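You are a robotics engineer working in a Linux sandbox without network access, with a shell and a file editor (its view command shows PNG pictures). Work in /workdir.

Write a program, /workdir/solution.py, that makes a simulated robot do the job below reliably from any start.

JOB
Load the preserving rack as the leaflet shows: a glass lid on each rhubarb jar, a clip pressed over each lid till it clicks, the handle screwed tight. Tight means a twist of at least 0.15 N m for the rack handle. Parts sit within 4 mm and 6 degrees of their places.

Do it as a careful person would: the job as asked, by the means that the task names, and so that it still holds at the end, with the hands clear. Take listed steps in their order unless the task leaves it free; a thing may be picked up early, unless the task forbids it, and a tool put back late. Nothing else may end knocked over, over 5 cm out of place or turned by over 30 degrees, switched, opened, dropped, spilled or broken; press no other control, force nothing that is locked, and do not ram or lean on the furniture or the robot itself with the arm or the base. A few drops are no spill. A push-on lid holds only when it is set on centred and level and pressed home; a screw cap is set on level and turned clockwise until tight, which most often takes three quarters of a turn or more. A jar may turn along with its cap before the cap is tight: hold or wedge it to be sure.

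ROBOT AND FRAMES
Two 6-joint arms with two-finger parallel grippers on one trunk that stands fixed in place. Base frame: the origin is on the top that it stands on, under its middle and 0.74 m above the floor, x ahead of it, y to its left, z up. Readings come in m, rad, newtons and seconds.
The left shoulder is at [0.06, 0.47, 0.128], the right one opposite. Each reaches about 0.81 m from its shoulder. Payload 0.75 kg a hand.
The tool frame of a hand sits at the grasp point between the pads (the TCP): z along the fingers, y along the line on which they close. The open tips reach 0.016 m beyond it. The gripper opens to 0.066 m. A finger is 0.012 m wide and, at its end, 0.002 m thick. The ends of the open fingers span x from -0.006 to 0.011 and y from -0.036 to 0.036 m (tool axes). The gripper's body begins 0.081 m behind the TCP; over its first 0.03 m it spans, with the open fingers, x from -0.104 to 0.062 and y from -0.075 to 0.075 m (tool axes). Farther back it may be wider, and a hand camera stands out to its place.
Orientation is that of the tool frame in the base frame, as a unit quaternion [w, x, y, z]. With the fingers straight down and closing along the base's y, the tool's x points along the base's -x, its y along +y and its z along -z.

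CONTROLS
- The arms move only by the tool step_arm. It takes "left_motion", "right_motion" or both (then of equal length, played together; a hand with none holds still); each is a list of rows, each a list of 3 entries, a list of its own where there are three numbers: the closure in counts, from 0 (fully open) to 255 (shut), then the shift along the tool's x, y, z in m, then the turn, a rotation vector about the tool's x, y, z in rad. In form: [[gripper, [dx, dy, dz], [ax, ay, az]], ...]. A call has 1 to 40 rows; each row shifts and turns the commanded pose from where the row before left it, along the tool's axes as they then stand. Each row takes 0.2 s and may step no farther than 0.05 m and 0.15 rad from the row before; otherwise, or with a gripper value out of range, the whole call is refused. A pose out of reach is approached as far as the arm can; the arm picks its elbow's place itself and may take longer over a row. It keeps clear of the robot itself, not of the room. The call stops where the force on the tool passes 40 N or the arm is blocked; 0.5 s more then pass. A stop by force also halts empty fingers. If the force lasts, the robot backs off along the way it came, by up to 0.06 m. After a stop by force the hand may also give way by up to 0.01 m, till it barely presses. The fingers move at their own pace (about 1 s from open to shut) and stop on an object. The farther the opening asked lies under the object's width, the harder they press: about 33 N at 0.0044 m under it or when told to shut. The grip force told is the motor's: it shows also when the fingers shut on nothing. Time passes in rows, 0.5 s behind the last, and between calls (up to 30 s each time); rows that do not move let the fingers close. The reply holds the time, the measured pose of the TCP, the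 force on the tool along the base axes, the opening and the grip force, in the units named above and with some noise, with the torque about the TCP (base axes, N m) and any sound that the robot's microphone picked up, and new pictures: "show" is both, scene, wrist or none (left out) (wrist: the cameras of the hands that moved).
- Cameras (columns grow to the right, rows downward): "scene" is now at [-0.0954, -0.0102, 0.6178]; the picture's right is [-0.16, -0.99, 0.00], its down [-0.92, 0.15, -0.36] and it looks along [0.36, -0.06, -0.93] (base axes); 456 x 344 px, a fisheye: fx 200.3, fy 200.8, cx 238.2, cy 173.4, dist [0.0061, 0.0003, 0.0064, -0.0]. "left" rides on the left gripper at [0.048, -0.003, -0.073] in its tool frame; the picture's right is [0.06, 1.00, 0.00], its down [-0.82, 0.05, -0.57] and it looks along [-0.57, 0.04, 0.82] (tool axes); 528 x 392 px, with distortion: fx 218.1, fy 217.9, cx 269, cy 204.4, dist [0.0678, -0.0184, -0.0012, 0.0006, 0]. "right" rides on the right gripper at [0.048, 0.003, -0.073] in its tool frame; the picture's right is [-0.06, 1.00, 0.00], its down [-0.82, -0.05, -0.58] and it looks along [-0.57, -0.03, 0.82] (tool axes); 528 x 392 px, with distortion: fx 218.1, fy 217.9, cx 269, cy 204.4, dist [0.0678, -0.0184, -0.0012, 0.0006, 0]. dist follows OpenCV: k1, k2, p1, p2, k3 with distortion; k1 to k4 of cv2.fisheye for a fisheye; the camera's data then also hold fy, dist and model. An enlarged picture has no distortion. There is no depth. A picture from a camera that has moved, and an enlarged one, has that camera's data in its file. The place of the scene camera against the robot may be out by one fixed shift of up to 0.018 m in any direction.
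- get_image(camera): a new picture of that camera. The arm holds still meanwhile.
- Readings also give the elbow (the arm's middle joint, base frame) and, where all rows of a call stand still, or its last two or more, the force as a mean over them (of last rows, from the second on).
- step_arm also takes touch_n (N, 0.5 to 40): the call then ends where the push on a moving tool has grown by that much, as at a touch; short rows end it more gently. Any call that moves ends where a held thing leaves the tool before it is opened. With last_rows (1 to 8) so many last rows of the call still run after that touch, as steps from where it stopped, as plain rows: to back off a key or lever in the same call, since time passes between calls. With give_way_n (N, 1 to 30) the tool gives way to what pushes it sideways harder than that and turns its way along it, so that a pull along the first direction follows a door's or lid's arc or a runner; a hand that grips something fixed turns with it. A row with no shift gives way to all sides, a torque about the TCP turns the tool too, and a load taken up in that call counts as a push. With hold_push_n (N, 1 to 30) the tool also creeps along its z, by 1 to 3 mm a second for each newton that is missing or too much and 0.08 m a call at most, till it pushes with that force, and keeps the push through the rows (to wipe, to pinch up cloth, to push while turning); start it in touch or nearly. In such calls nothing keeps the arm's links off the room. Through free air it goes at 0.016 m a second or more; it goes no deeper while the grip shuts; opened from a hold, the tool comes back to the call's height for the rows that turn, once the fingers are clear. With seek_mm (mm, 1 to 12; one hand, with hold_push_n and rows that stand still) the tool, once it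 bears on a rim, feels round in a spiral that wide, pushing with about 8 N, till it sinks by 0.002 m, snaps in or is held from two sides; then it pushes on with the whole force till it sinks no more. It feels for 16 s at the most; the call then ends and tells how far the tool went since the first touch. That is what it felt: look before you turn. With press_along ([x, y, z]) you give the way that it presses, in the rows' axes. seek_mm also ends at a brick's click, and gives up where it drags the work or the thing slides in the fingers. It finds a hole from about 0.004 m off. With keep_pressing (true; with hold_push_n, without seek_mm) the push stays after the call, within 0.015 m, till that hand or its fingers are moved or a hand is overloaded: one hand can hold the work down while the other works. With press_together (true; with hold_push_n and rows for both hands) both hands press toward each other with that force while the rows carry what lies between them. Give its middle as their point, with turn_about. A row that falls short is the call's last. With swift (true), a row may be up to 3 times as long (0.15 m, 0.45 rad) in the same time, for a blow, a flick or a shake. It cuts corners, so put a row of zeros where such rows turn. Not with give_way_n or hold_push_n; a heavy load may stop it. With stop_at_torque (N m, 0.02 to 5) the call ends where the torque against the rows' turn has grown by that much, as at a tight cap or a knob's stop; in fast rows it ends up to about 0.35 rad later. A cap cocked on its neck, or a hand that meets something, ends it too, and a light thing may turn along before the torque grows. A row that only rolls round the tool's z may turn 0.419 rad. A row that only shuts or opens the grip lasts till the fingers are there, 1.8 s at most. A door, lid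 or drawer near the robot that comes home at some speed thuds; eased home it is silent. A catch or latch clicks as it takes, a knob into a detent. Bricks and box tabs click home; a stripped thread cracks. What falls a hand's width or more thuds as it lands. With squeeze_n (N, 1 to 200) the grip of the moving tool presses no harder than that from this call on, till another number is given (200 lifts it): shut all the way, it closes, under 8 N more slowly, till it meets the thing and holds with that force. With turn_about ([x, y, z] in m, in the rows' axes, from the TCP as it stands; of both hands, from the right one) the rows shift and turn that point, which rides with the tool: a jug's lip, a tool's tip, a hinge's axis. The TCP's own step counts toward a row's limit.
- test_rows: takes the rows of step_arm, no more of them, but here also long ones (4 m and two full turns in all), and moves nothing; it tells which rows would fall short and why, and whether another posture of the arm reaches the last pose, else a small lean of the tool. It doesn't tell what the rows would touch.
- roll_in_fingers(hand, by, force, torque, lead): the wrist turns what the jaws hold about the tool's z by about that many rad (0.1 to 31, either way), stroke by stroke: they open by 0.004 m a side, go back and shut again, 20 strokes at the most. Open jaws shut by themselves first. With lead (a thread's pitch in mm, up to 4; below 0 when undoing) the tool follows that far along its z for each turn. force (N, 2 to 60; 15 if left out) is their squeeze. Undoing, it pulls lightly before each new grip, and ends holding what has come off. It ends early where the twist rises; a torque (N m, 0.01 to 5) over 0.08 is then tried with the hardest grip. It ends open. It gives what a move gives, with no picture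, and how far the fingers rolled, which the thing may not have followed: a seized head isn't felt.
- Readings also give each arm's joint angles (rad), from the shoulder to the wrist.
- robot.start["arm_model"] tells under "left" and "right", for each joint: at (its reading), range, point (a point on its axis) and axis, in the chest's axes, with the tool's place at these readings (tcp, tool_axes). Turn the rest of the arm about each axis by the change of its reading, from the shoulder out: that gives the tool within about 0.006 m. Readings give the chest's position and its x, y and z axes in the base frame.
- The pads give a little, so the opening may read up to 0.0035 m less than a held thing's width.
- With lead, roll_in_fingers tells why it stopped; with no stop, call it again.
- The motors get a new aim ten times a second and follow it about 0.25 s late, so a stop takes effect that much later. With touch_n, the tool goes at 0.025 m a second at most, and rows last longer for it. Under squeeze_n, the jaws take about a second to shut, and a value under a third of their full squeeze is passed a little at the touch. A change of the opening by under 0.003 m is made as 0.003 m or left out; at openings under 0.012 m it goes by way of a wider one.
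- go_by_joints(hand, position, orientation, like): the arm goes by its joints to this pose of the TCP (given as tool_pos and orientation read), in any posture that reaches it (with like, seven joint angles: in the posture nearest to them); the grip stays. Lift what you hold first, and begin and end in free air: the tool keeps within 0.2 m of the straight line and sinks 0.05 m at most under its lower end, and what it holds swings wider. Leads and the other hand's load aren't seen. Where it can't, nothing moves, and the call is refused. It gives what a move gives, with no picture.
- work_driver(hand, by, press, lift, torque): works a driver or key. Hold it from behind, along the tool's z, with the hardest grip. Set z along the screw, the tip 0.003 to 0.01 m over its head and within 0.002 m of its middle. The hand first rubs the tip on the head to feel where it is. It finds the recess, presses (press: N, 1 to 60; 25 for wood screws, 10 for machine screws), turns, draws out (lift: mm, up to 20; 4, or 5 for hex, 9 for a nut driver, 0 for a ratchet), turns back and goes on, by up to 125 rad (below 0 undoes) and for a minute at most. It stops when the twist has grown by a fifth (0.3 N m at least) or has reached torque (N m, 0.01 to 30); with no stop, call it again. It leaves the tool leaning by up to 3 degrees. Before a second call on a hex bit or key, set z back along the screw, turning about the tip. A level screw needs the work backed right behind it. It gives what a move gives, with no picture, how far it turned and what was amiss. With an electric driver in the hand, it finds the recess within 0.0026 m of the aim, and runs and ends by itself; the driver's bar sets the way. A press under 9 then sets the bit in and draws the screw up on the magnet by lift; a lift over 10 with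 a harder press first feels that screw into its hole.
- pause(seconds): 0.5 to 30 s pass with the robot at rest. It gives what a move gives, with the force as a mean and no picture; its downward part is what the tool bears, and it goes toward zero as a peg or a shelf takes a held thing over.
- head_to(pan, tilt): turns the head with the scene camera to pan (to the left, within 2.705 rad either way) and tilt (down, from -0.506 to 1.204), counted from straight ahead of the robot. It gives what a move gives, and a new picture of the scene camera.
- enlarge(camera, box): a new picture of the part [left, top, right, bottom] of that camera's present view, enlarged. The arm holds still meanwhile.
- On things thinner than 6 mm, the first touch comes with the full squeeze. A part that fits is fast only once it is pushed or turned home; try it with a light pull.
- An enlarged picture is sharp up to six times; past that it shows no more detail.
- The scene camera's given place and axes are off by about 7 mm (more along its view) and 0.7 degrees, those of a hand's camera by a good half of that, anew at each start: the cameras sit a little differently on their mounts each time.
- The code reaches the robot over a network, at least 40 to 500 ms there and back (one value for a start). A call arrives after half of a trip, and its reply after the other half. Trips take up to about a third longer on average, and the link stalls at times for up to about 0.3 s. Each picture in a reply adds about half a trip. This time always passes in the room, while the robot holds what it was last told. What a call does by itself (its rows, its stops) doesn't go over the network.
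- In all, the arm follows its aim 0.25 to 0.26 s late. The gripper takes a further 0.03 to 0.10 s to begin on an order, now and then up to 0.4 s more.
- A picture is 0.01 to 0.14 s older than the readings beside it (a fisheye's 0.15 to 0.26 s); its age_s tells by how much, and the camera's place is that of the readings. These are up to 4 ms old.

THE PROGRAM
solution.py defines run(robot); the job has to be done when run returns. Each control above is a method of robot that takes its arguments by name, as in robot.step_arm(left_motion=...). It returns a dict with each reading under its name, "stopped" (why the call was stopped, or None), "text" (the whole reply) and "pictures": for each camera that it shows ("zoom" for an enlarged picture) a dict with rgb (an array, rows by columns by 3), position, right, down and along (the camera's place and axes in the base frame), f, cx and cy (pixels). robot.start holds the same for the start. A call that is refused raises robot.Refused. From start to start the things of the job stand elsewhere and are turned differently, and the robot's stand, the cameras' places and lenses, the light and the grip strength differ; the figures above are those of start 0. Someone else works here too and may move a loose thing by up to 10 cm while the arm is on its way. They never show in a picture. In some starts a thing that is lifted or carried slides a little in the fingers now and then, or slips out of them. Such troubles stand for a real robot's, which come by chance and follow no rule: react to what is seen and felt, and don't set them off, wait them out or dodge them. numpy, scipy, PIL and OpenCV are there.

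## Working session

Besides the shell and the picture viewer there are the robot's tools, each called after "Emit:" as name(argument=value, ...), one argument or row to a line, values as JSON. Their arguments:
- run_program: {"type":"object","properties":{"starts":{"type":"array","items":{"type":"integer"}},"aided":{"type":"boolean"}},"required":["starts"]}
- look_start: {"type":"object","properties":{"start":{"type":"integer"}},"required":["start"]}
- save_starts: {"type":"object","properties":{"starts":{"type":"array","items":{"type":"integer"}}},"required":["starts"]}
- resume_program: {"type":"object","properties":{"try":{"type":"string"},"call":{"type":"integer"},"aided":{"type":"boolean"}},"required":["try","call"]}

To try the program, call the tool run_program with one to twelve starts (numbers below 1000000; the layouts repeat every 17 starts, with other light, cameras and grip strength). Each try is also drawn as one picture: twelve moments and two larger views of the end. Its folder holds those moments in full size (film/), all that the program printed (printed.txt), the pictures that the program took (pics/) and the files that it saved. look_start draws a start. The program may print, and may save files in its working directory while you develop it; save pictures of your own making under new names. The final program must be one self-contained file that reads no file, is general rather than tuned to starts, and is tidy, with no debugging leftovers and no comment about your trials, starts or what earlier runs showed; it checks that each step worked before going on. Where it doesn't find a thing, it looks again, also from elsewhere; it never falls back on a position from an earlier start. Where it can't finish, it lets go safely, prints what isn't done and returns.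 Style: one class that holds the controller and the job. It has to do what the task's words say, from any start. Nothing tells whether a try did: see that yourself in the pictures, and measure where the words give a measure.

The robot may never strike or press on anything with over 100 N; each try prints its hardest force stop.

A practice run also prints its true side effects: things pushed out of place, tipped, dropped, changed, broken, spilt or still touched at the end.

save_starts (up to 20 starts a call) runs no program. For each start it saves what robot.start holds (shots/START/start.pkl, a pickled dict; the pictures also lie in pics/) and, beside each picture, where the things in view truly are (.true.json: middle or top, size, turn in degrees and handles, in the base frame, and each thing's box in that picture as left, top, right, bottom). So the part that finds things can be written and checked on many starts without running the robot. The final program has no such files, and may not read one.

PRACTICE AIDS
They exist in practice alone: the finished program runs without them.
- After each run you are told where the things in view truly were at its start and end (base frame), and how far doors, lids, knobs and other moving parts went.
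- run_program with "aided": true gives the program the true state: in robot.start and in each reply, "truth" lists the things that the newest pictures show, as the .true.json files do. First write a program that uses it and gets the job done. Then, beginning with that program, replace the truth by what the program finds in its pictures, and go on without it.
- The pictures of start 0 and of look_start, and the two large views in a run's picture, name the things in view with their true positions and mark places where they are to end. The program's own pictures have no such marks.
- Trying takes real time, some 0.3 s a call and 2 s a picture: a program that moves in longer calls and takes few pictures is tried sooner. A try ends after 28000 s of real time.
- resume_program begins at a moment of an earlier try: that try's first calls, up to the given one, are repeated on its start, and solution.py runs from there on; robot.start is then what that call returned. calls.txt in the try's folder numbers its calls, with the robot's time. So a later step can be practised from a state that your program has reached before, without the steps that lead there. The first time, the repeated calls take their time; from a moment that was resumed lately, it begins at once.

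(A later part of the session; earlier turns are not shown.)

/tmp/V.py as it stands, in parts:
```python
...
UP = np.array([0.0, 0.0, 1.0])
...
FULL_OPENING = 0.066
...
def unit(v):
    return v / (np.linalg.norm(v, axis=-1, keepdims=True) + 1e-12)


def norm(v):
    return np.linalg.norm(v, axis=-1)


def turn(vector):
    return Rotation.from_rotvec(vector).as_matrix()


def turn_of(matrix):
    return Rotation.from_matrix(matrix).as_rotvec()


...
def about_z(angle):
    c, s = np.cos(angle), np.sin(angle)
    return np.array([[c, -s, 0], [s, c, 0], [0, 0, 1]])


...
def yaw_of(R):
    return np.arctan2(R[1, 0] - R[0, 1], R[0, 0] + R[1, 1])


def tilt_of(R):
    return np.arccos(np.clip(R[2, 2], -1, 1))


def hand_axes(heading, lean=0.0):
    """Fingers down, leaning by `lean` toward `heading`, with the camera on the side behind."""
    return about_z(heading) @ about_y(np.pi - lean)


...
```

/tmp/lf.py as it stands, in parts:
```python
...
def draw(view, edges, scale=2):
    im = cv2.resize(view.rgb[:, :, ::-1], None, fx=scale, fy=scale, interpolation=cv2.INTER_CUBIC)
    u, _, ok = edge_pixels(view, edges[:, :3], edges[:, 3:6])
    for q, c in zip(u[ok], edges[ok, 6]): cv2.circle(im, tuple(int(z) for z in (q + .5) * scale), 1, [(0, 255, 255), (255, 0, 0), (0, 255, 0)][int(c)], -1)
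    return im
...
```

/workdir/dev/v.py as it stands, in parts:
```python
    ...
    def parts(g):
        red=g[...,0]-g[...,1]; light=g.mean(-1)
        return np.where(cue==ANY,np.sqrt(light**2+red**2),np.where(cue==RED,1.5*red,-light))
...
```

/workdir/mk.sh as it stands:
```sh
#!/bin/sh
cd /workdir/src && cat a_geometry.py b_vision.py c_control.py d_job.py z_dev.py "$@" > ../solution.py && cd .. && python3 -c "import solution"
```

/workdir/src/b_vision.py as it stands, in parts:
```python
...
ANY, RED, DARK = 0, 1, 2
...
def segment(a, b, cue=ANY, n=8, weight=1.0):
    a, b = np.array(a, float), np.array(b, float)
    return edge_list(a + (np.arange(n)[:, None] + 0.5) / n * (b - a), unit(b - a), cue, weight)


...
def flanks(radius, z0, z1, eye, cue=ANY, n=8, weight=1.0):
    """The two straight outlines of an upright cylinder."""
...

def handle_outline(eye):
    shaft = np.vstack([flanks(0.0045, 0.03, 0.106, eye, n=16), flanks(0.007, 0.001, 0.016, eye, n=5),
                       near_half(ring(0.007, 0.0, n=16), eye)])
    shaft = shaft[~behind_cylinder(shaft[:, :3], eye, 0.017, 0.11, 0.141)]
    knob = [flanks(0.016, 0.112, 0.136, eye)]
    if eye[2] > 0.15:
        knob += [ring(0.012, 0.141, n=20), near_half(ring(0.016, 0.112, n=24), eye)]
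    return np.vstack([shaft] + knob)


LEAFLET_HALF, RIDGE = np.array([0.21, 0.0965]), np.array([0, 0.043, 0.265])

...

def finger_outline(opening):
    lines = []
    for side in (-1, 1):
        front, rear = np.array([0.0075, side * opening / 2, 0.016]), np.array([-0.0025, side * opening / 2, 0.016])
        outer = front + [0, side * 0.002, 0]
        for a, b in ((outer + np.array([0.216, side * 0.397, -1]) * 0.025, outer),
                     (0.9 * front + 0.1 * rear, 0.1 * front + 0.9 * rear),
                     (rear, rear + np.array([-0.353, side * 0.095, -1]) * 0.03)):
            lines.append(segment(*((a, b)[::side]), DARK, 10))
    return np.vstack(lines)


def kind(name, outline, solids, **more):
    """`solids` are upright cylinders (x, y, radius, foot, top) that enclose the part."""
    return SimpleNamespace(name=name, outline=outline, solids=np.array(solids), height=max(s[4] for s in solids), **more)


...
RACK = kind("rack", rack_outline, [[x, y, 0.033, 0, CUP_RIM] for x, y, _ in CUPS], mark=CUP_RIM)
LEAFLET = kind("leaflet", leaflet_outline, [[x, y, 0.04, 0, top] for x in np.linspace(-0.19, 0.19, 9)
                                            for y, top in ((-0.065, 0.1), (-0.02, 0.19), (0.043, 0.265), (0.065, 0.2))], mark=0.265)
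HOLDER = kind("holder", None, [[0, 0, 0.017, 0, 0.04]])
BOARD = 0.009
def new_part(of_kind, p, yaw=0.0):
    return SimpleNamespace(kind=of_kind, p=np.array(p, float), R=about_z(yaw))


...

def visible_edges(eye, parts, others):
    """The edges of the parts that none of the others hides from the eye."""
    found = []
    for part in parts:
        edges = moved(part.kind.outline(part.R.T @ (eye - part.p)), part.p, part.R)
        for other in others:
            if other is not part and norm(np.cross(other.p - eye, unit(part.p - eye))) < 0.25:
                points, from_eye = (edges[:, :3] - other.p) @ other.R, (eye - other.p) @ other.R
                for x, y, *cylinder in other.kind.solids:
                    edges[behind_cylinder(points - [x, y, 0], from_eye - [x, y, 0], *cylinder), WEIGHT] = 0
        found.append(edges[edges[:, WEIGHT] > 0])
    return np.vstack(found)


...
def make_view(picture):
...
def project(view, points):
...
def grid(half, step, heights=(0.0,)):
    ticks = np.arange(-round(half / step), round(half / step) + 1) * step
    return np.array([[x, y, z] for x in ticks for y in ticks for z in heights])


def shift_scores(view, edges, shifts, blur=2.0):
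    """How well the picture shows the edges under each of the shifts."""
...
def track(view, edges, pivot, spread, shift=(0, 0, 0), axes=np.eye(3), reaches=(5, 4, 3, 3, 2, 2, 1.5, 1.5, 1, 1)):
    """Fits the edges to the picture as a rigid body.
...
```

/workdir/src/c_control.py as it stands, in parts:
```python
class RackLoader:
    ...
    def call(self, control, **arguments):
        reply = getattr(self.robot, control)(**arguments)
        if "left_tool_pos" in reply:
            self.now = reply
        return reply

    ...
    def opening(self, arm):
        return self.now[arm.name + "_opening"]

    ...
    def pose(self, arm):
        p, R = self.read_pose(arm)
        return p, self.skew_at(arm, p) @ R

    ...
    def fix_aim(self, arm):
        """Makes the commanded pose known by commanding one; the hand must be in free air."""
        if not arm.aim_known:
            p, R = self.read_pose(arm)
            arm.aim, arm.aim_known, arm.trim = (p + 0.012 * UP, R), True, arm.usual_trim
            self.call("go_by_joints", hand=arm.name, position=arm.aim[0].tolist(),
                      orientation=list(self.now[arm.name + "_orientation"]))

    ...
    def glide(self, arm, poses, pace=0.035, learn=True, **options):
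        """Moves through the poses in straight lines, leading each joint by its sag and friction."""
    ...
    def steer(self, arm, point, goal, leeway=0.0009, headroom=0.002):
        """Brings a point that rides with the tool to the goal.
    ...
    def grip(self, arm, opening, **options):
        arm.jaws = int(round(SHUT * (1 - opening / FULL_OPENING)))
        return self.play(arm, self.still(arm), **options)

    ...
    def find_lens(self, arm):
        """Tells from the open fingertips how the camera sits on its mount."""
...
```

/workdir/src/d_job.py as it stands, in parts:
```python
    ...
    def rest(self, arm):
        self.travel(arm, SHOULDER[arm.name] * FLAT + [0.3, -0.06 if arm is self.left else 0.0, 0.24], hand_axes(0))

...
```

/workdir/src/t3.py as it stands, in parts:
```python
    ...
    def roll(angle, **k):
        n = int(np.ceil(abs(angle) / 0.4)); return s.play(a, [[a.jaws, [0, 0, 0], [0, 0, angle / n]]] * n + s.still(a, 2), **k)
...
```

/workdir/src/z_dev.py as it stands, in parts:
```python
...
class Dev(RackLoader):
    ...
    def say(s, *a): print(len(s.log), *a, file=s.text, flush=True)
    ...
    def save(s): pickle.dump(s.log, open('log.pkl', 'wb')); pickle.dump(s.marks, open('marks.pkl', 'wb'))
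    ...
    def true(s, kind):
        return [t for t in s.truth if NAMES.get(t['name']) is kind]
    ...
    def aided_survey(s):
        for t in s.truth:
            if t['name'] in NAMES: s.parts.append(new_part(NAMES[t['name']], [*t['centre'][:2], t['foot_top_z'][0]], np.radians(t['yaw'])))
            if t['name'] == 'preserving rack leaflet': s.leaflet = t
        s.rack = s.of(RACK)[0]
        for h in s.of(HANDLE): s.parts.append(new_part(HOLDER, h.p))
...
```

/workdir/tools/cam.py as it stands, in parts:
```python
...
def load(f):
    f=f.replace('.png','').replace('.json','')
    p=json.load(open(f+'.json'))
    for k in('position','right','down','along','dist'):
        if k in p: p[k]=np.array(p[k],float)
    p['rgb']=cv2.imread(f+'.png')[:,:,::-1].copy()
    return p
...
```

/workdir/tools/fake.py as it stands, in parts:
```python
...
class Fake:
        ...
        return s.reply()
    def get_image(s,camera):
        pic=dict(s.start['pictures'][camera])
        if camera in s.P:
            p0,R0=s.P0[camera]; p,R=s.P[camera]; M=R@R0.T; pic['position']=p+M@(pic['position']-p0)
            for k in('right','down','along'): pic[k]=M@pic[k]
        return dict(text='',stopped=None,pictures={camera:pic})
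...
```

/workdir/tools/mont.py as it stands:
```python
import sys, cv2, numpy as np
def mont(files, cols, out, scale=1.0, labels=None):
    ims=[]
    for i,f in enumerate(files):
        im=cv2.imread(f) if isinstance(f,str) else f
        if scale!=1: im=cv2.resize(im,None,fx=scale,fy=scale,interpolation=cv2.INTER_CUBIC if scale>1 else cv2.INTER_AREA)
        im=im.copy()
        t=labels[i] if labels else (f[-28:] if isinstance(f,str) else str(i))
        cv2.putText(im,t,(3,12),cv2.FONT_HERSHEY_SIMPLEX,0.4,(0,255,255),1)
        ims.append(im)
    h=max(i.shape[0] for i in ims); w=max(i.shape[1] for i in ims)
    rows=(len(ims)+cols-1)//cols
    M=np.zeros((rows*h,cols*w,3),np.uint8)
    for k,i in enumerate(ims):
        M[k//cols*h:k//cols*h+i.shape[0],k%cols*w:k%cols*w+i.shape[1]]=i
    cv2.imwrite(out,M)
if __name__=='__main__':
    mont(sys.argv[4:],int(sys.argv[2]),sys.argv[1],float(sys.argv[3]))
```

```bash
cd /workdir && cp -r src dev/src_015 && python3 - <<'E'
s=open('src/b_vision.py').read()
a=s.index('LEAFLET_HALF, RIDGE'); b=s.index('def finger_outline')
s=s[:a]+'''RIDGE = np.array([0, 0.056, 0.263])


def leaflet_outline(eye):
    """A leaning card on a flat foot, both paler than the table."""
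    face = np.array([[-0.21, -0.093, 0.005], RIDGE - [0.21, 0, 0], RIDGE + [0.21, 0, 0], [0.21, -0.093, 0.005]])
    foot = np.array([[-0.21, -0.096, 0.002], [-0.21, 0.096, 0.002], [0.21, 0.096, 0.002], [0.21, -0.096, 0.002]])
    face = face[::1 if np.cross(face[3] - face[0], face[1] - face[0]) @ (eye - face[0]) > 0 else -1]
    sides = list(zip(face, np.roll(face, -1, 0)))
    low = np.vstack([segment(a, b, DARK, n) for a, b, n in zip(foot, foot[1:], (10, 20, 10))])
    free = np.any([(low[:, :3] - eye) @ np.cross(a - eye, b - eye) < 0 for a, b in sides], axis=0)
    return np.vstack([segment(a, b, DARK, int(60 * norm(b - a))) for a, b in sides] + [low[free]])


'''+s[b:]
s=s.replace('''def handle_outline(eye):
    shaft = np.vstack([flanks(0.0045, 0.03, 0.106, eye, n=16), flanks(0.007, 0.001, 0.016, eye, n=5),''','''def handle_outline(eye):
    shaft = np.vstack([flanks(0.0045, 0.034, 0.106, eye, n=16), flanks(0.007, 0.001, 0.028, eye, n=6),''')
a=s.index('LEAFLET = kind('); b=s.index('HOLDER = kind')
s=s[:a]+'''LEAFLET = kind("leaflet", leaflet_outline, [[x, y, 0.04, 0, top] for x in np.linspace(-0.18, 0.18, 7)
                                            for y, top in ((-0.06, 0.1), (-0.01, 0.2), (0.056, 0.265))], mark=0.263)
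'''+s[b:]
s=s.replace('''def visible_edges(eye, parts, others):''','''def posed(parts, shift, angle=0.0):
    """Copies of the parts, turned about the first of them and shifted."""
    pivot, spin = parts[0].p, about_z(angle)
    return [SimpleNamespace(kind=part.kind, p=pivot + shift + spin @ (part.p - pivot), R=spin @ part.R) for part in parts]


def visible_edges(eye, parts, others):''')
s+='''

def sightings(view, parts, shifts, angles=(0.0,), others=(), count=3):
    """The likeliest places of the parts, as one upright body: pairs of quality and posed copies, best first."""
    distance, step = norm(view.eye - parts[0].p), np.diff(np.unique(shifts[:, 0]))[0]
    blur = np.clip(round(0.4 * step * view.f[0] / distance), 1.5, 4)
    tiles, scores = np.round(shifts[:, :2] / (0.5 * distance)), np.zeros((len(angles), len(shifts)))
    for tile in np.unique(tiles, axis=0):
        inside = np.all(tiles == tile, axis=1)
        middle = shifts[inside].mean(0)
        for k, angle in enumerate(angles):
            body = posed(parts, middle, angle)
            edges = visible_edges(view.eye, body, body)
            scores[k, inside] = shift_scores(view, edges[::1 + len(edges) // 120], shifts[inside] - middle, blur)
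    found, best = [], scores.max(0)
    for _ in range(count):
        k = best.argmax()
        best[norm(shifts[:, :2] - shifts[k, :2]) < max(0.02, 2.5 * step)] = -1
        body = posed(parts, shifts[k], angles[scores[:, k].argmax()])
        edges = visible_edges(view.eye, body, body + list(others))
        shift, spin, quality = track(view, edges, body[0].p, [step, step, 0.004, 0.01, 0.01, 0.1])
        found.append((quality, posed(body, shift, yaw_of(spin))))
    return sorted(found, key=lambda pair: -pair[0])
'''
open('src/b_vision.py','w').write(s)
E
cat src/a_geometry.py src/b_vision.py > /tmp/V.py; cat > /tmp/lf4.py <<'E'
from lf import *
for n in [0,3,4,5,9,10,12,15,16,17,19,20,21,22,24,25,27,28,29,30,31,32]:
    T=json.load(open(f'/workdir/shots/{n}/pics/000_scene.true.json'))['things']; s=pickle.load(open(f'/workdir/shots/{n}/start.pkl','rb'))
    L=[t for t in T if 'leaflet' in t['name']][0]; v=make_view(s['pictures']['scene']); t=time.time()
    F=sightings(v,[new_part(LEAFLET,[.25,.3,0.0])],grid(.3,.015),np.radians(np.arange(-20,110,6)),count=6)
    o=[]
    for q,(P,) in F:
        for rep in range(2):
            sh,sp,q=track(v,visible_edges(v.eye,[P],[]),P.p,[.02]*3+[.07,.03,.05],axes=P.R); P.p=P.p+sh; P.R=sp@P.R
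        o.append((q,P))
    o.sort(key=lambda x:-x[0]); q,P=o[0]
    print(n,[round(x[0]*100) for x in o],(P.p-np.r_[L['centre'][:2],0])*1e3,'yaw %.1f tilt %.1f'%(np.degrees(yaw_of(P.R))-L['yaw'],np.degrees(tilt_of(P.R))),'%.1fs'%(time.time()-t))
E
cd /tmp; python3 lf4.py
```

```text
0 [49, 49, 29, 16, 15, 13] [12.2  1.7  6.9] yaw -0.4 tilt 0.5 2.5s
3 [49, 21, 19, 16, 16, 14] [ 7.  -3.5 22.7] yaw -0.3 tilt 0.9 2.1s
4 [44, 21, 19, 15, 14, 12] [ 7.7 -2.7 25.5] yaw 0.4 tilt 0.9 2.2s
5 [43, 25, 17, 16, 14, 12] [ 5.9  9.7 18.5] yaw -1.4 tilt 0.9 2.4s
9 [45, 19, 17, 17, 14, 12] [14.  -6.9 24. ] yaw 0.5 tilt 1.0 1.7s
10 [46, 28, 25, 16, 14, 13] [ -0.7 -17.2  21.6] yaw -1.2 tilt 0.7 1.6s
12 [47, 35, 15, 15, 13, 10] [-8.  12.6 28.1] yaw -0.1 tilt 0.6 2.1s
15 [48, 47, 38, 28, 26, 18] [11.   6.1 19.5] yaw -1.1 tilt 0.7 1.9s
16 [46, 26, 19, 16, 14, 12] [-7.8 -1.9 24.6] yaw -0.4 tilt 1.2 2.1s
17 [43, 20, 20, 17, 16, 13] [ -3.6 -12.7  -1.6] yaw 0.1 tilt 1.4 2.1s
19 [14, 13, 12, 12, 12, 9] [271.1 376.8  -0.1] yaw -83.6 tilt 0.8 2.2s
20 [40, 15, 14, 14, 14, 13] [ -7.5 -11.7  26.1] yaw -0.5 tilt 0.6 2.2s
21 [43, 27, 19, 18, 14, 13] [15.7  5.5 12.1] yaw 0.1 tilt 1.0 2.1s
22 [45, 25, 25, 25, 23, 11] [-8.8 -4.9 11.6] yaw -1.0 tilt 0.4 2.2s
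24 [47, 22, 20, 18, 15, 14] [-12.1   0.3   5.5] yaw 0.4 tilt 0.6 2.0s
25 [46, 30, 19, 18, 15, 11] [-17.7  -3.9  43. ] yaw -0.4 tilt 1.8 2.6s
27 [44, 44, 25, 18, 16, 14] [-23.7  13.5  40.2] yaw -0.1 tilt 0.6 2.3s
28 [48, 48, 27, 19, 18, 15] [-6.1  7.  14.2] yaw 0.3 tilt 0.6 2.0s
29 [47, 32, 15, 13, 13, 11] [  6.5 -10.4  22.8] yaw 0.1 tilt 0.2 2.6s
30 [52, 26, 24, 24, 20, 16] [ 13.2 -11.   10.6] yaw 0.2 tilt 0.1 2.2s
31 [44, 26, 15, 14, 14, 11] [ -8.2 -24.4  16.2] yaw 0.3 tilt 1.0 2.0s
32 [46, 24, 22, 16, 13, 12] [-20.9  -9.9  25.9] yaw 0.2 tilt 0.6 2.0s
```

```bash
cd /tmp; cat > /tmp/lf5.py <<'E'
from lf import *
n=19
T=json.load(open(f'/workdir/shots/{n}/pics/000_scene.true.json'))['things']; s=pickle.load(open(f'/workdir/shots/{n}/start.pkl','rb'))
L=[t for t in T if 'leaflet' in t['name']][0]; v=make_view(s['pictures']['scene']); print(L, s['left_joint angles'], s['left_elbow'])
o=[]
for w in ([.17,0,0],[-.17,0,0],[0,.1,0],[0,-.1,0]):
    P=new_part(LEAFLET,[.25,.3,0.03]); P.R=turn(w)
    for q,(P,) in sightings(v,[P],grid(.3,.015),np.radians(np.arange(-20,110,6)),count=4):
        for rep in range(3):
            sh,sp,q=track(v,visible_edges(v.eye,[P],[]),P.p,[.02]*3+[.07,.03,.05],axes=P.R); P.p=P.p+sh; P.R=sp@P.R
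        o.append((q,P))
o.sort(key=lambda x:-x[0]); q,P=o[0]; print([round(x[0]*100) for x in o],P.p*1e3,np.degrees(turn_of(about_z(-yaw_of(P.R))@P.R)),np.degrees(yaw_of(P.R)))
mont([draw(v,visible_edges(v.eye,[P],[]),3)[:700,:900],cv2.resize(s['pictures']['left']['rgb'][:,:,::-1],None,fx=1.3,fy=1.3)],2,'/tmp/m.png')
E
python3 lf5.py
```

```text
{'name': 'preserving rack leaflet', 'centre': [0.225, 0.237, 0.148], 'size': [0.42, 0.193, 0.265], 'yaw': 59.0, 'tilt': 10, 'foot_top_z': [0.0, 0.295], 'box': [112, 65, 262, 191]} [0.641, -0.176, 0.0, 1.625, 0.002, 1.7, 0.639] [0.0648, 0.4659, 0.4339]
[44, 19, 19, 19, 19, 18, 18, 18, 18, 17, 16, 16, 15, 15, 13, 12] [253.5 220.7  30.3] [-10.7   0.1  -0. ] 58.85251905197818
```

View /tmp/m.png

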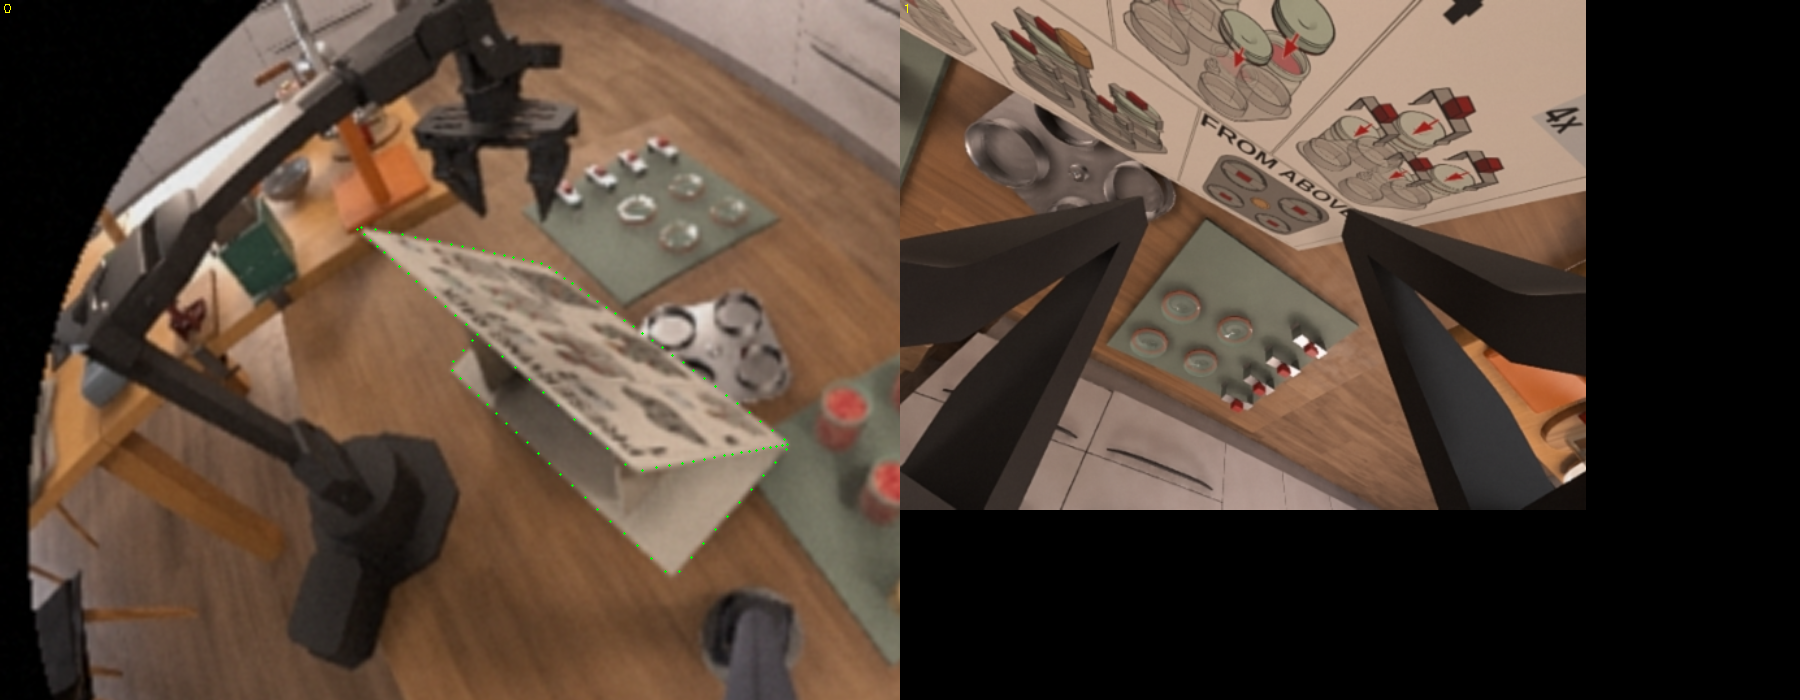

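```bash
cd /workdir && cat > src/t4.py <<'E'
def run(robot):
    s = Dev(robot); a = s.left; d = np.radians; O = np.zeros(3)
    def tagged(tag, control, **k):
        r = s.call(control, **k); s.log[-1][1]['tag'] = tag; return r
    def ridge(p, R, depth):
        z = R @ unit(np.array([0, -0.149, -0.258])); u = R[:, 0]
        return p + R @ RIDGE + z * depth, np.column_stack([u, np.cross(z, u), z])
    try:
        s.aided_survey(); L = s.leaflet
        for arm in (s.left, s.right): s.fix_aim(arm); s.say('lens', s.find_lens(arm), arm.lens * 1e3)
        s.rest(s.right)
        p, R = s.pose(a); s.glide(a, [(np.r_[p[:2], 0.34], R)])
        tagged('head', 'head_to', pan=0.3, tilt=1.05)
        v = make_view(tagged('over', 'get_image', camera='scene')['pictures']['scene']); o = []
        for w in (0, -0.17):
            P = new_part(LEAFLET, [.25, .3, 0.015]); P.R = turn([w, 0, 0])
            for q, (P,) in sightings(v, [P], grid(.24, .015), d(np.arange(0, 90, 6)), count=4):
                for rep in range(3):
                    sh, sp, q = track(v, visible_edges(v.eye, [P], []), P.p, [.02] * 3 + [.07, .03, .05], axes=P.R); P.p = P.p + sh; P.R = sp @ P.R
                o.append((q, P))
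        q, P = max(o, key=lambda x: x[0]); s.say('leaflet', q, P.p * 1e3, L)
        P.p[2] = 0.096 * np.sin(tilt_of(P.R))
        for back in (0.09, 0.05):
            s.glide(a, [ridge(P.p, P.R, -back)]); s.steer(a, O, ridge(P.p, P.R, -back)[0], .003, .003); tagged('leaflet', 'get_image', camera='left')
        P.p[:2] = L['centre'][:2] - P.R[:2, 2] * 0.13
        s.glide(a, [ridge(P.p, P.R, -0.03), ridge(P.p, P.R, 0.012)], .015); tagged('at', 'get_image', camera='left'); s.grip(a, 0); s.say('leaflet grip', s.opening(a))
        s.glide(a, [ridge(P.p + 0.035 * UP, P.R, 0.012)], .01); tagged('held', 'get_image', camera='left'); tagged('heldscene', 'get_image', camera='scene'); s.say([t for t in s.truth if 'leaflet' in t['name']])
        way = [((0.15, 0.265), 25), ((0.05, 0.235), 8), ((-0.05, 0.205), 5), ((-0.14, 0.18), 12), ((-0.21, 0.14), 30)]
        s.glide(a, [ridge(np.r_[c, 0.04], about_z(d(y)), 0.012) for c, y in way], .02); tagged('heldscene', 'get_image', camera='scene'); s.say([t for t in s.truth if 'leaflet' in t['name']])
        c, R = np.r_[way[-1][0], 0], about_z(d(30))
        s.glide(a, [ridge(c, R, 0.012)], .01); s.grip(a, FULL_OPENING)
        s.glide(a, [ridge(c, R, -0.06)]); tagged('parked', 'get_image', camera='left'); s.say([t for t in s.truth if 'leaflet' in t['name']])
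        s.glide(a, [(np.array([0.1, 0.22, 0.36]), hand_axes(d(-80))), (np.array([0.3, 0.3, 0.3]), hand_axes(d(-35))), (np.array([0.36, 0.47, 0.24]), hand_axes(0))])
        v = make_view(tagged('over2', 'get_image', camera='scene')['pictures']['scene'])
        for x in (0.1, 0.4, 0.7):
            for y in (-0.25, 0.05, 0.35):
                px = project(v, np.array([x, y, 0]) + grid(0.19, 0.19, (0, 0.12)))
                tagged('tile %g %g' % (x, y), 'enlarge', camera='scene', box=np.clip([px.min(0), px.max(0)], 0, v.hidden.shape[::-1]).round().astype(int).ravel().tolist())
    finally: s.save()
E
./mk.sh t4.py; sed -i 's/def get_image(s,camera):/def head_to(s,**k): return s.reply()\n    def enlarge(s,camera,box): return dict(text="",stopped=None,pictures={"zoom":s.start["pictures"][camera]})\n    def get_image(s,camera):/' tools/fake.py; python3 tools/fake.py 3; tail -3 /tmp/fake/notes.txt
```

```text
33 TEXT 
34 TEXT 
35 TEXT 
```

Emit:
run_program(
  starts=[19,25,12,17,32,5,9,24],
  aided=true,
)

```text
start 19: the program ran to its end; ended at 40 s after 35 calls; force stops 0; side effects: none; picture: runs/020_start19/film.png
truly, at the start (base frame, m): preserving rack middle [0.349, 0.106, 0.014], turned 28.0 degrees; rhubarb jar middle [0.176, -0.117, 0.047], turned 57.0 degrees; glass lid middle [0.614, 0.136, 0.018], turned 51.0 degrees; rhubarb jar middle [0.257, -0.057, 0.047], turned 25.0 degrees; glass lid middle [0.665, 0.214, 0.018], turned 51.0 degrees; rhubarb jar middle [0.24, -0.216, 0.047], turned 70.0 degrees; glass lid middle [0.541, 0.196, 0.018], turned 51.0 degrees; rhubarb jar middle [0.324, -0.146, 0.047], turned 37.0 degrees; glass lid middle [0.591, 0.273, 0.018], turned 51.0 degrees; spring clip middle [0.753, 0.275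, 0.029], turned 55.0 degrees; spring clip middle [0.705, 0.314, 0.029], turned 46.0 degrees; spring clip middle [0.657, 0.353, 0.029], turned 53.0 degrees; spring clip middle [0.608, 0.392, 0.029], turned 48.0 degrees; rack handle middle [0.073, -0.156, 0.08], turned 45.0 degrees; preserving rack leaflet middle [0.225, 0.237, 0.148], turned 59.0 degrees; lid board middle [0.612, 0.267, 0.005], turned 51.0 degrees
truly, at the end (base frame, m): preserving rack middle [0.349, 0.106, 0.014], turned 28.0 degrees; rhubarb jar middle [0.176, -0.117, 0.047], turned 57.0 degrees; glass lid middle [0.614, 0.136, 0.018], turned 51.0 degrees; rhubarb jar middle [0.257, -0.057, 0.047], turned 25.0 degrees; glass lid middle [0.665, 0.214, 0.018], turned 51.0 degrees; rhubarb jar middle [0.24, -0.216, 0.047], turned 70.0 degrees; glass lid middle [0.541, 0.196, 0.018], turned 51.0 degrees; rhubarb jar middle [0.324, -0.146, 0.047], turned 37.0 degrees; glass lid middle [0.591, 0.273, 0.018], turned 51.0 degrees; spring clip middle [0.753, 0.275, 0.029], turned 55.0 degrees; spring clip middle [0.705, 0.314, 0.029], turned 46.0 degrees; spring clip middle [0.657, 0.353, 0.029], turned 53.0 degrees; spring clip middle [0.608, 0.392, 0.029], turned 48.0 degrees; rack handle middle [0.073, -0.156, 0.08], turned 45.0 degrees; lid board middle [0.612, 0.267, 0.005], turned 51.0 degrees; jar board middle [0.208, -0.149, 0.025], turned 45.0 degrees

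start 25: the program ran to its end; ended at 55 s after 35 calls; force stops 0; side effects: none; picture: runs/020_start25/film.png
truly, at the start (base frame, m): preserving rack middle [0.354, 0.12, 0.014], turned 24.0 degrees; rhubarb jar middle [0.166, -0.11, 0.047], turned 59.0 degrees; glass lid middle [0.615, 0.142, 0.018], turned 45.0 degrees; rhubarb jar middle [0.245, -0.047, 0.047], turned 27.0 degrees; glass lid middle [0.673, 0.214, 0.018], turned 45.0 degrees; rhubarb jar middle [0.234, -0.206, 0.047], turned 72.0 degrees; glass lid middle [0.548, 0.21, 0.018], turned 45.0 degrees; rhubarb jar middle [0.316, -0.132, 0.047], turned 39.0 degrees; glass lid middle [0.606, 0.281, 0.018], turned 45.0 degrees; spring clip middle [0.768, 0.265, 0.029], turned 49.0 degrees; spring clip middle [0.724, 0.309, 0.029], turned 40.0 degrees; spring clip middle [0.68, 0.353, 0.029], turned 47.0 degrees; spring clip middle [0.637, 0.397, 0.029], turned 42.0 degrees; rack handle middle [0.065, -0.153, 0.08], turned 47.0 degrees; preserving rack leaflet middle [0.214, 0.274, 0.137], turned 62.0 degrees; lid board middle [0.626, 0.273, 0.005], turned 45.0 degrees
truly, at the end (base frame, m): preserving rack middle [0.354, 0.12, 0.014], turned 24.0 degrees; rhubarb jar middle [0.166, -0.11, 0.047], turned 59.0 degrees; glass lid middle [0.615, 0.142, 0.018], turned 45.0 degrees; rhubarb jar middle [0.245, -0.047, 0.047], turned 27.0 degrees; glass lid middle [0.673, 0.214, 0.018], turned 45.0 degrees; rhubarb jar middle [0.234, -0.206, 0.047], turned 72.0 degrees; glass lid middle [0.548, 0.21, 0.018], turned 45.0 degrees; rhubarb jar middle [0.316, -0.132, 0.047], turned 39.0 degrees; glass lid middle [0.606, 0.281, 0.018], turned 45.0 degrees; spring clip middle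 [0.768, 0.265, 0.029], turned 49.0 degrees; spring clip middle [0.724, 0.309, 0.029], turned 40.0 degrees; spring clip middle [0.68, 0.353, 0.029], turned 47.0 degrees; spring clip middle [0.637, 0.397, 0.029], turned 42.0 degrees; rack handle middle [0.065, -0.153, 0.08], turned 47.0 degrees; lid board middle [0.626, 0.273, 0.005], turned 45.0 degrees; jar board middle [0.199, -0.14, 0.025], turned 47.0 degrees

start 12: the program ran to its end; ended at 40 s after 35 calls; force stops 0; side effects: none; picture: runs/020_start12/film.png
truly, at the start (base frame, m): preserving rack middle [0.36, 0.105, 0.014], turned 48.0 degrees; rhubarb jar middle [0.172, -0.12, 0.047], turned 55.0 degrees; glass lid middle [0.609, 0.127, 0.018], turned 47.0 degrees; rhubarb jar middle [0.256, -0.064, 0.047], turned 23.0 degrees; glass lid middle [0.665, 0.201, 0.018], turned 47.0 degrees; rhubarb jar middle [0.232, -0.222, 0.047], turned 68.0 degrees; glass lid middle [0.54, 0.192, 0.018], turned 47.0 degrees; rhubarb jar middle [0.32, -0.155, 0.047], turned 35.0 degrees; glass lid middle [0.595, 0.266, 0.018], turned 47.0 degrees; spring clip middle [0.757, 0.255, 0.029], turned 51.0 degrees; spring clip middle [0.712, 0.298, 0.029], turned 42.0 degrees; spring clip middle [0.667, 0.34, 0.029], turned 49.0 degrees; spring clip middle [0.622, 0.383, 0.029], turned 44.0 degrees; rack handle middle [0.068, -0.155, 0.08], turned 43.0 degrees; preserving rack leaflet middle [0.191, 0.243, 0.133], turned 42.0 degrees; jar board middle [0.203, -0.153, 0.025], turned 43.0 degrees
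truly, at the end (base frame, m): preserving rack middle [0.36, 0.105, 0.014], turned 48.0 degrees; rhubarb jar middle [0.172, -0.12, 0.047], turned 55.0 degrees; glass lid middle [0.609, 0.127, 0.018], turned 47.0 degrees; rhubarb jar middle [0.256, -0.064, 0.047], turned 23.0 degrees; glass lid middle [0.665, 0.201, 0.018], turned 47.0 degrees; rhubarb jar middle [0.232, -0.222, 0.047], turned 68.0 degrees; glass lid middle [0.54, 0.192, 0.018], turned 47.0 degrees; rhubarb jar middle [0.32, -0.155, 0.047], turned 35.0 degrees; glass lid middle [0.595, 0.266, 0.018], turned 47.0 degrees; spring clip middle [0.757, 0.255, 0.029], turned 51.0 degrees; spring clip middle [0.712, 0.298, 0.029], turned 42.0 degrees; spring clip middle [0.667, 0.34, 0.029], turned 49.0 degrees; spring clip middle [0.622, 0.383, 0.029], turned 44.0 degrees; rack handle middle [0.068, -0.155, 0.08], turned 43.0 degrees; lid board middle [0.615, 0.258, 0.005], turned 47.0 degrees; jar board middle [0.203, -0.153, 0.025], turned 43.0 degrees

start 17: the program ran to its end; ended at 37 s after 35 calls; force stops 0; side effects: none; picture: runs/020_start17/film.png
truly, at the start (base frame, m): preserving rack middle [0.358, 0.12, 0.014], turned 35.0 degrees; rhubarb jar middle [0.184, -0.119, 0.047], turned 54.0 degrees; glass lid middle [0.621, 0.126, 0.018], turned 46.0 degrees; rhubarb jar middle [0.269, -0.064, 0.047], turned 22.0 degrees; glass lid middle [0.677, 0.2, 0.018], turned 46.0 degrees; rhubarb jar middle [0.242, -0.222, 0.047], turned 67.0 degrees; glass lid middle [0.552, 0.191, 0.018], turned 46.0 degrees; rhubarb jar middle [0.331, -0.156, 0.047], turned 34.0 degrees; glass lid middle [0.608, 0.265, 0.018], turned 46.0 degrees; spring clip middle [0.77, 0.254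, 0.029], turned 50.0 degrees; spring clip middle [0.725, 0.296, 0.029], turned 41.0 degrees; spring clip middle [0.68, 0.339, 0.029], turned 48.0 degrees; spring clip middle [0.635, 0.382, 0.029], turned 43.0 degrees; rack handle middle [0.08, -0.152, 0.08], turned 42.0 degrees; preserving rack leaflet middle [0.14, 0.256, 0.133], turned 48.0 degrees; lid board middle [0.628, 0.257, 0.005], turned 46.0 degrees
truly, at the end (base frame, m): preserving rack middle [0.358, 0.12, 0.014], turned 35.0 degrees; rhubarb jar middle [0.184, -0.119, 0.047], turned 54.0 degrees; glass lid middle [0.621, 0.126, 0.018], turned 46.0 degrees; rhubarb jar middle [0.269, -0.064, 0.047], turned 22.0 degrees; glass lid middle [0.677, 0.2, 0.018], turned 46.0 degrees; rhubarb jar middle [0.242, -0.222, 0.047], turned 67.0 degrees; glass lid middle [0.552, 0.191, 0.018], turned 46.0 degrees; rhubarb jar middle [0.331, -0.156, 0.047], turned 34.0 degrees; glass lid middle [0.608, 0.265, 0.018], turned 46.0 degrees; spring clip middle [0.77, 0.254, 0.029], turned 50.0 degrees; spring clip middle [0.725, 0.296, 0.029], turned 41.0 degrees; spring clip middle [0.68, 0.339, 0.029], turned 48.0 degrees; spring clip middle [0.635, 0.382, 0.029], turned 43.0 degrees; rack handle middle [0.08, -0.152, 0.08], turned 42.0 degrees; lid board middle [0.628, 0.257, 0.005], turned 46.0 degrees; jar board middle [0.214, -0.153, 0.025], turned 42.0 degrees

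start 32: the program ran to its end; ended at 37 s after 35 calls; force stops 0; side effects: none; picture: runs/020_start32/film.png
truly, at the start (base frame, m): preserving rack middle [0.401, 0.15, 0.014], turned 55.0 degrees; rhubarb jar middle [0.204, -0.083, 0.047], turned 45.0 degrees; glass lid middle [0.619, 0.192, 0.018], turned 40.0 degrees; rhubarb jar middle [0.296, -0.041, 0.047], turned 13.0 degrees; glass lid middle [0.683, 0.259, 0.018], turned 40.0 degrees; rhubarb jar middle [0.245, -0.193, 0.047], turned 58.0 degrees; glass lid middle [0.558, 0.265, 0.018], turned 40.0 degrees; rhubarb jar middle [0.343, -0.141, 0.047], turned 25.0 degrees; glass lid middle [0.622, 0.331, 0.018], turned 40.0 degrees; spring clip middle [0.781, 0.302, 0.029], turned 44.0 degrees; spring clip middle [0.741, 0.349, 0.029], turned 35.0 degrees; spring clip middle [0.701, 0.397, 0.029], turned 42.0 degrees; spring clip middle [0.662, 0.444, 0.029], turned 37.0 degrees; rack handle middle [0.095, -0.099, 0.08], turned 33.0 degrees; preserving rack leaflet middle [0.149, 0.252, 0.133], turned 48.0 degrees; jar board middle [0.228, -0.12, 0.025], turned 33.0 degrees
truly, at the end (base frame, m): preserving rack middle [0.401, 0.15, 0.014], turned 55.0 degrees; rhubarb jar middle [0.204, -0.083, 0.047], turned 45.0 degrees; glass lid middle [0.619, 0.192, 0.018], turned 40.0 degrees; rhubarb jar middle [0.296, -0.041, 0.047], turned 13.0 degrees; glass lid middle [0.683, 0.259, 0.018], turned 40.0 degrees; rhubarb jar middle [0.245, -0.193, 0.047], turned 58.0 degrees; glass lid middle [0.558, 0.265, 0.018], turned 40.0 degrees; rhubarb jar middle [0.343, -0.141, 0.047], turned 25.0 degrees; glass lid middle [0.622, 0.331, 0.018], turned 40.0 degrees; spring clip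 middle [0.781, 0.302, 0.029], turned 44.0 degrees; spring clip middle [0.741, 0.349, 0.029], turned 35.0 degrees; spring clip middle [0.701, 0.397, 0.029], turned 42.0 degrees; spring clip middle [0.662, 0.444, 0.029], turned 37.0 degrees; rack handle middle [0.095, -0.099, 0.08], turned 33.0 degrees; lid board middle [0.641, 0.321, 0.005], turned 40.0 degrees; jar board middle [0.228, -0.12, 0.025], turned 33.0 degrees

start 5: the program ran to its end; ended at 50 s after 35 calls; force stops 0; side effects: none; picture: runs/020_start5/film.png
truly, at the start (base frame, m): preserving rack middle [0.338, 0.11, 0.014], turned 37.0 degrees; rhubarb jar middle [0.159, -0.11, 0.047], turned 57.0 degrees; glass lid middle [0.612, 0.134, 0.018], turned 47.0 degrees; rhubarb jar middle [0.24, -0.049, 0.047], turned 25.0 degrees; glass lid middle [0.668, 0.208, 0.018], turned 47.0 degrees; rhubarb jar middle [0.223, -0.209, 0.047], turned 70.0 degrees; glass lid middle [0.543, 0.199, 0.018], turned 47.0 degrees; rhubarb jar middle [0.308, -0.138, 0.047], turned 37.0 degrees; glass lid middle [0.598, 0.273, 0.018], turned 47.0 degrees; spring clip middle [0.76, 0.263, 0.029], turned 51.0 degrees; spring clip middle [0.714, 0.306, 0.029], turned 42.0 degrees; spring clip middle [0.669, 0.348, 0.029], turned 49.0 degrees; spring clip middle [0.623, 0.39, 0.029], turned 44.0 degrees; rack handle middle [0.057, -0.148, 0.08], turned 45.0 degrees; preserving rack leaflet middle [0.274, 0.355, 0.133], turned 47.0 degrees; jar board middle [0.191, -0.141, 0.025], turned 45.0 degrees
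truly, at the end (base frame, m): preserving rack middle [0.338, 0.11, 0.014], turned 37.0 degrees; rhubarb jar middle [0.159, -0.11, 0.047], turned 57.0 degrees; glass lid middle [0.612, 0.134, 0.018], turned 47.0 degrees; rhubarb jar middle [0.24, -0.049, 0.047], turned 25.0 degrees; glass lid middle [0.668, 0.208, 0.018], turned 47.0 degrees; rhubarb jar middle [0.223, -0.209, 0.047], turned 70.0 degrees; glass lid middle [0.543, 0.199, 0.018], turned 47.0 degrees; rhubarb jar middle [0.308, -0.138, 0.047], turned 37.0 degrees; glass lid middle [0.598, 0.273, 0.018], turned 47.0 degrees; spring clip middle [0.76, 0.263, 0.029], turned 51.0 degrees; spring clip middle [0.714, 0.306, 0.029], turned 42.0 degrees; spring clip middle [0.669, 0.348, 0.029], turned 49.0 degrees; spring clip middle [0.623, 0.39, 0.029], turned 44.0 degrees; rack handle middle [0.057, -0.148, 0.08], turned 45.0 degrees; lid board middle [0.618, 0.265, 0.005], turned 47.0 degrees; jar board middle [0.191, -0.141, 0.025], turned 45.0 degrees

start 9: the program ran to its end; ended at 42 s after 35 calls; force stops 0; side effects: none; picture: runs/020_start9/film.png
truly, at the start (base frame, m): preserving rack middle [0.329, 0.122, 0.014], turned 47.0 degrees; rhubarb jar middle [0.165, -0.109, 0.047], turned 50.0 degrees; glass lid middle [0.586, 0.14, 0.018], turned 44.0 degrees; rhubarb jar middle [0.254, -0.06, 0.047], turned 18.0 degrees; glass lid middle [0.645, 0.212, 0.018], turned 44.0 degrees; rhubarb jar middle [0.216, -0.215, 0.047], turned 63.0 degrees; glass lid middle [0.52, 0.209, 0.018], turned 44.0 degrees; rhubarb jar middle [0.309, -0.156, 0.047], turned 30.0 degrees; glass lid middle [0.579, 0.28, 0.018], turned 44.0 degrees; spring clip middle [0.74, 0.261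, 0.029], turned 48.0 degrees; spring clip middle [0.697, 0.306, 0.029], turned 39.0 degrees; spring clip middle [0.654, 0.351, 0.029], turned 46.0 degrees; spring clip middle [0.611, 0.395, 0.029], turned 41.0 degrees; rack handle middle [0.059, -0.135, 0.08], turned 38.0 degrees; preserving rack leaflet middle [0.223, 0.294, 0.133], turned 54.0 degrees; lid board middle [0.599, 0.271, 0.005], turned 44.0 degrees
truly, at the end (base frame, m): preserving rack middle [0.329, 0.122, 0.014], turned 47.0 degrees; rhubarb jar middle [0.165, -0.109, 0.047], turned 50.0 degrees; glass lid middle [0.586, 0.14, 0.018], turned 44.0 degrees; rhubarb jar middle [0.254, -0.06, 0.047], turned 18.0 degrees; glass lid middle [0.645, 0.212, 0.018], turned 44.0 degrees; rhubarb jar middle [0.216, -0.215, 0.047], turned 63.0 degrees; glass lid middle [0.52, 0.209, 0.018], turned 44.0 degrees; rhubarb jar middle [0.309, -0.156, 0.047], turned 30.0 degrees; glass lid middle [0.579, 0.28, 0.018], turned 44.0 degrees; spring clip middle [0.74, 0.261, 0.029], turned 48.0 degrees; spring clip middle [0.697, 0.306, 0.029], turned 39.0 degrees; spring clip middle [0.654, 0.351, 0.029], turned 46.0 degrees; spring clip middle [0.611, 0.395, 0.029], turned 41.0 degrees; rack handle middle [0.059, -0.135, 0.08], turned 38.0 degrees; lid board middle [0.599, 0.271, 0.005], turned 44.0 degrees; jar board middle [0.193, -0.145, 0.025], turned 38.0 degrees

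start 24: the program ran to its end; ended at 63 s after 48 calls; force stops 1, the hardest at 40 N; side effects: none; picture: runs/020_start24/film.png
truly, at the start (base frame, m): preserving rack middle [0.321, 0.105, 0.014], turned 45.0 degrees; rhubarb jar middle [0.171, -0.116, 0.047], turned 56.0 degrees; glass lid middle [0.604, 0.164, 0.018], turned 44.0 degrees; rhubarb jar middle [0.253, -0.056, 0.047], turned 24.0 degrees; glass lid middle [0.662, 0.235, 0.018], turned 44.0 degrees; rhubarb jar middle [0.234, -0.215, 0.047], turned 69.0 degrees; glass lid middle [0.537, 0.232, 0.018], turned 44.0 degrees; rhubarb jar middle [0.319, -0.145, 0.047], turned 36.0 degrees; glass lid middle [0.596, 0.303, 0.018], turned 44.0 degrees; spring clip middle [0.757, 0.286, 0.029], turned 48.0 degrees; spring clip middle [0.713, 0.33, 0.029], turned 39.0 degrees; spring clip middle [0.67, 0.375, 0.029], turned 46.0 degrees; spring clip middle [0.627, 0.419, 0.029], turned 41.0 degrees; rack handle middle [0.068, -0.154, 0.08], turned 44.0 degrees; preserving rack leaflet middle [0.184, 0.303, 0.133], turned 35.0 degrees; lid board middle [0.615, 0.295, 0.005], turned 44.0 degrees
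truly, at the end (base frame, m): preserving rack middle [0.321, 0.105, 0.014], turned 45.0 degrees; rhubarb jar middle [0.171, -0.116, 0.047], turned 56.0 degrees; glass lid middle [0.604, 0.164, 0.018], turned 44.0 degrees; rhubarb jar middle [0.253, -0.056, 0.047], turned 24.0 degrees; glass lid middle [0.662, 0.235, 0.018], turned 44.0 degrees; rhubarb jar middle [0.234, -0.215, 0.047], turned 69.0 degrees; glass lid middle [0.537, 0.232, 0.018], turned 44.0 degrees; rhubarb jar middle [0.319, -0.145, 0.047], turned 36.0 degrees; glass lid middle [0.596, 0.303, 0.018], turned 44.0 degrees; spring clip middle [0.757, 0.286, 0.029], turned 48.0 degrees; spring clip middle [0.713, 0.33, 0.029], turned 39.0 degrees; spring clip middle [0.67, 0.375, 0.029], turned 46.0 degrees; spring clip middle [0.627, 0.419, 0.029], turned 41.0 degrees; rack handle middle [0.068, -0.154, 0.08], turned 44.0 degrees; lid board middle [0.615, 0.295, 0.005], turned 44.0 degrees; jar board middle [0.202, -0.148, 0.025], turned 44.0 degrees
```

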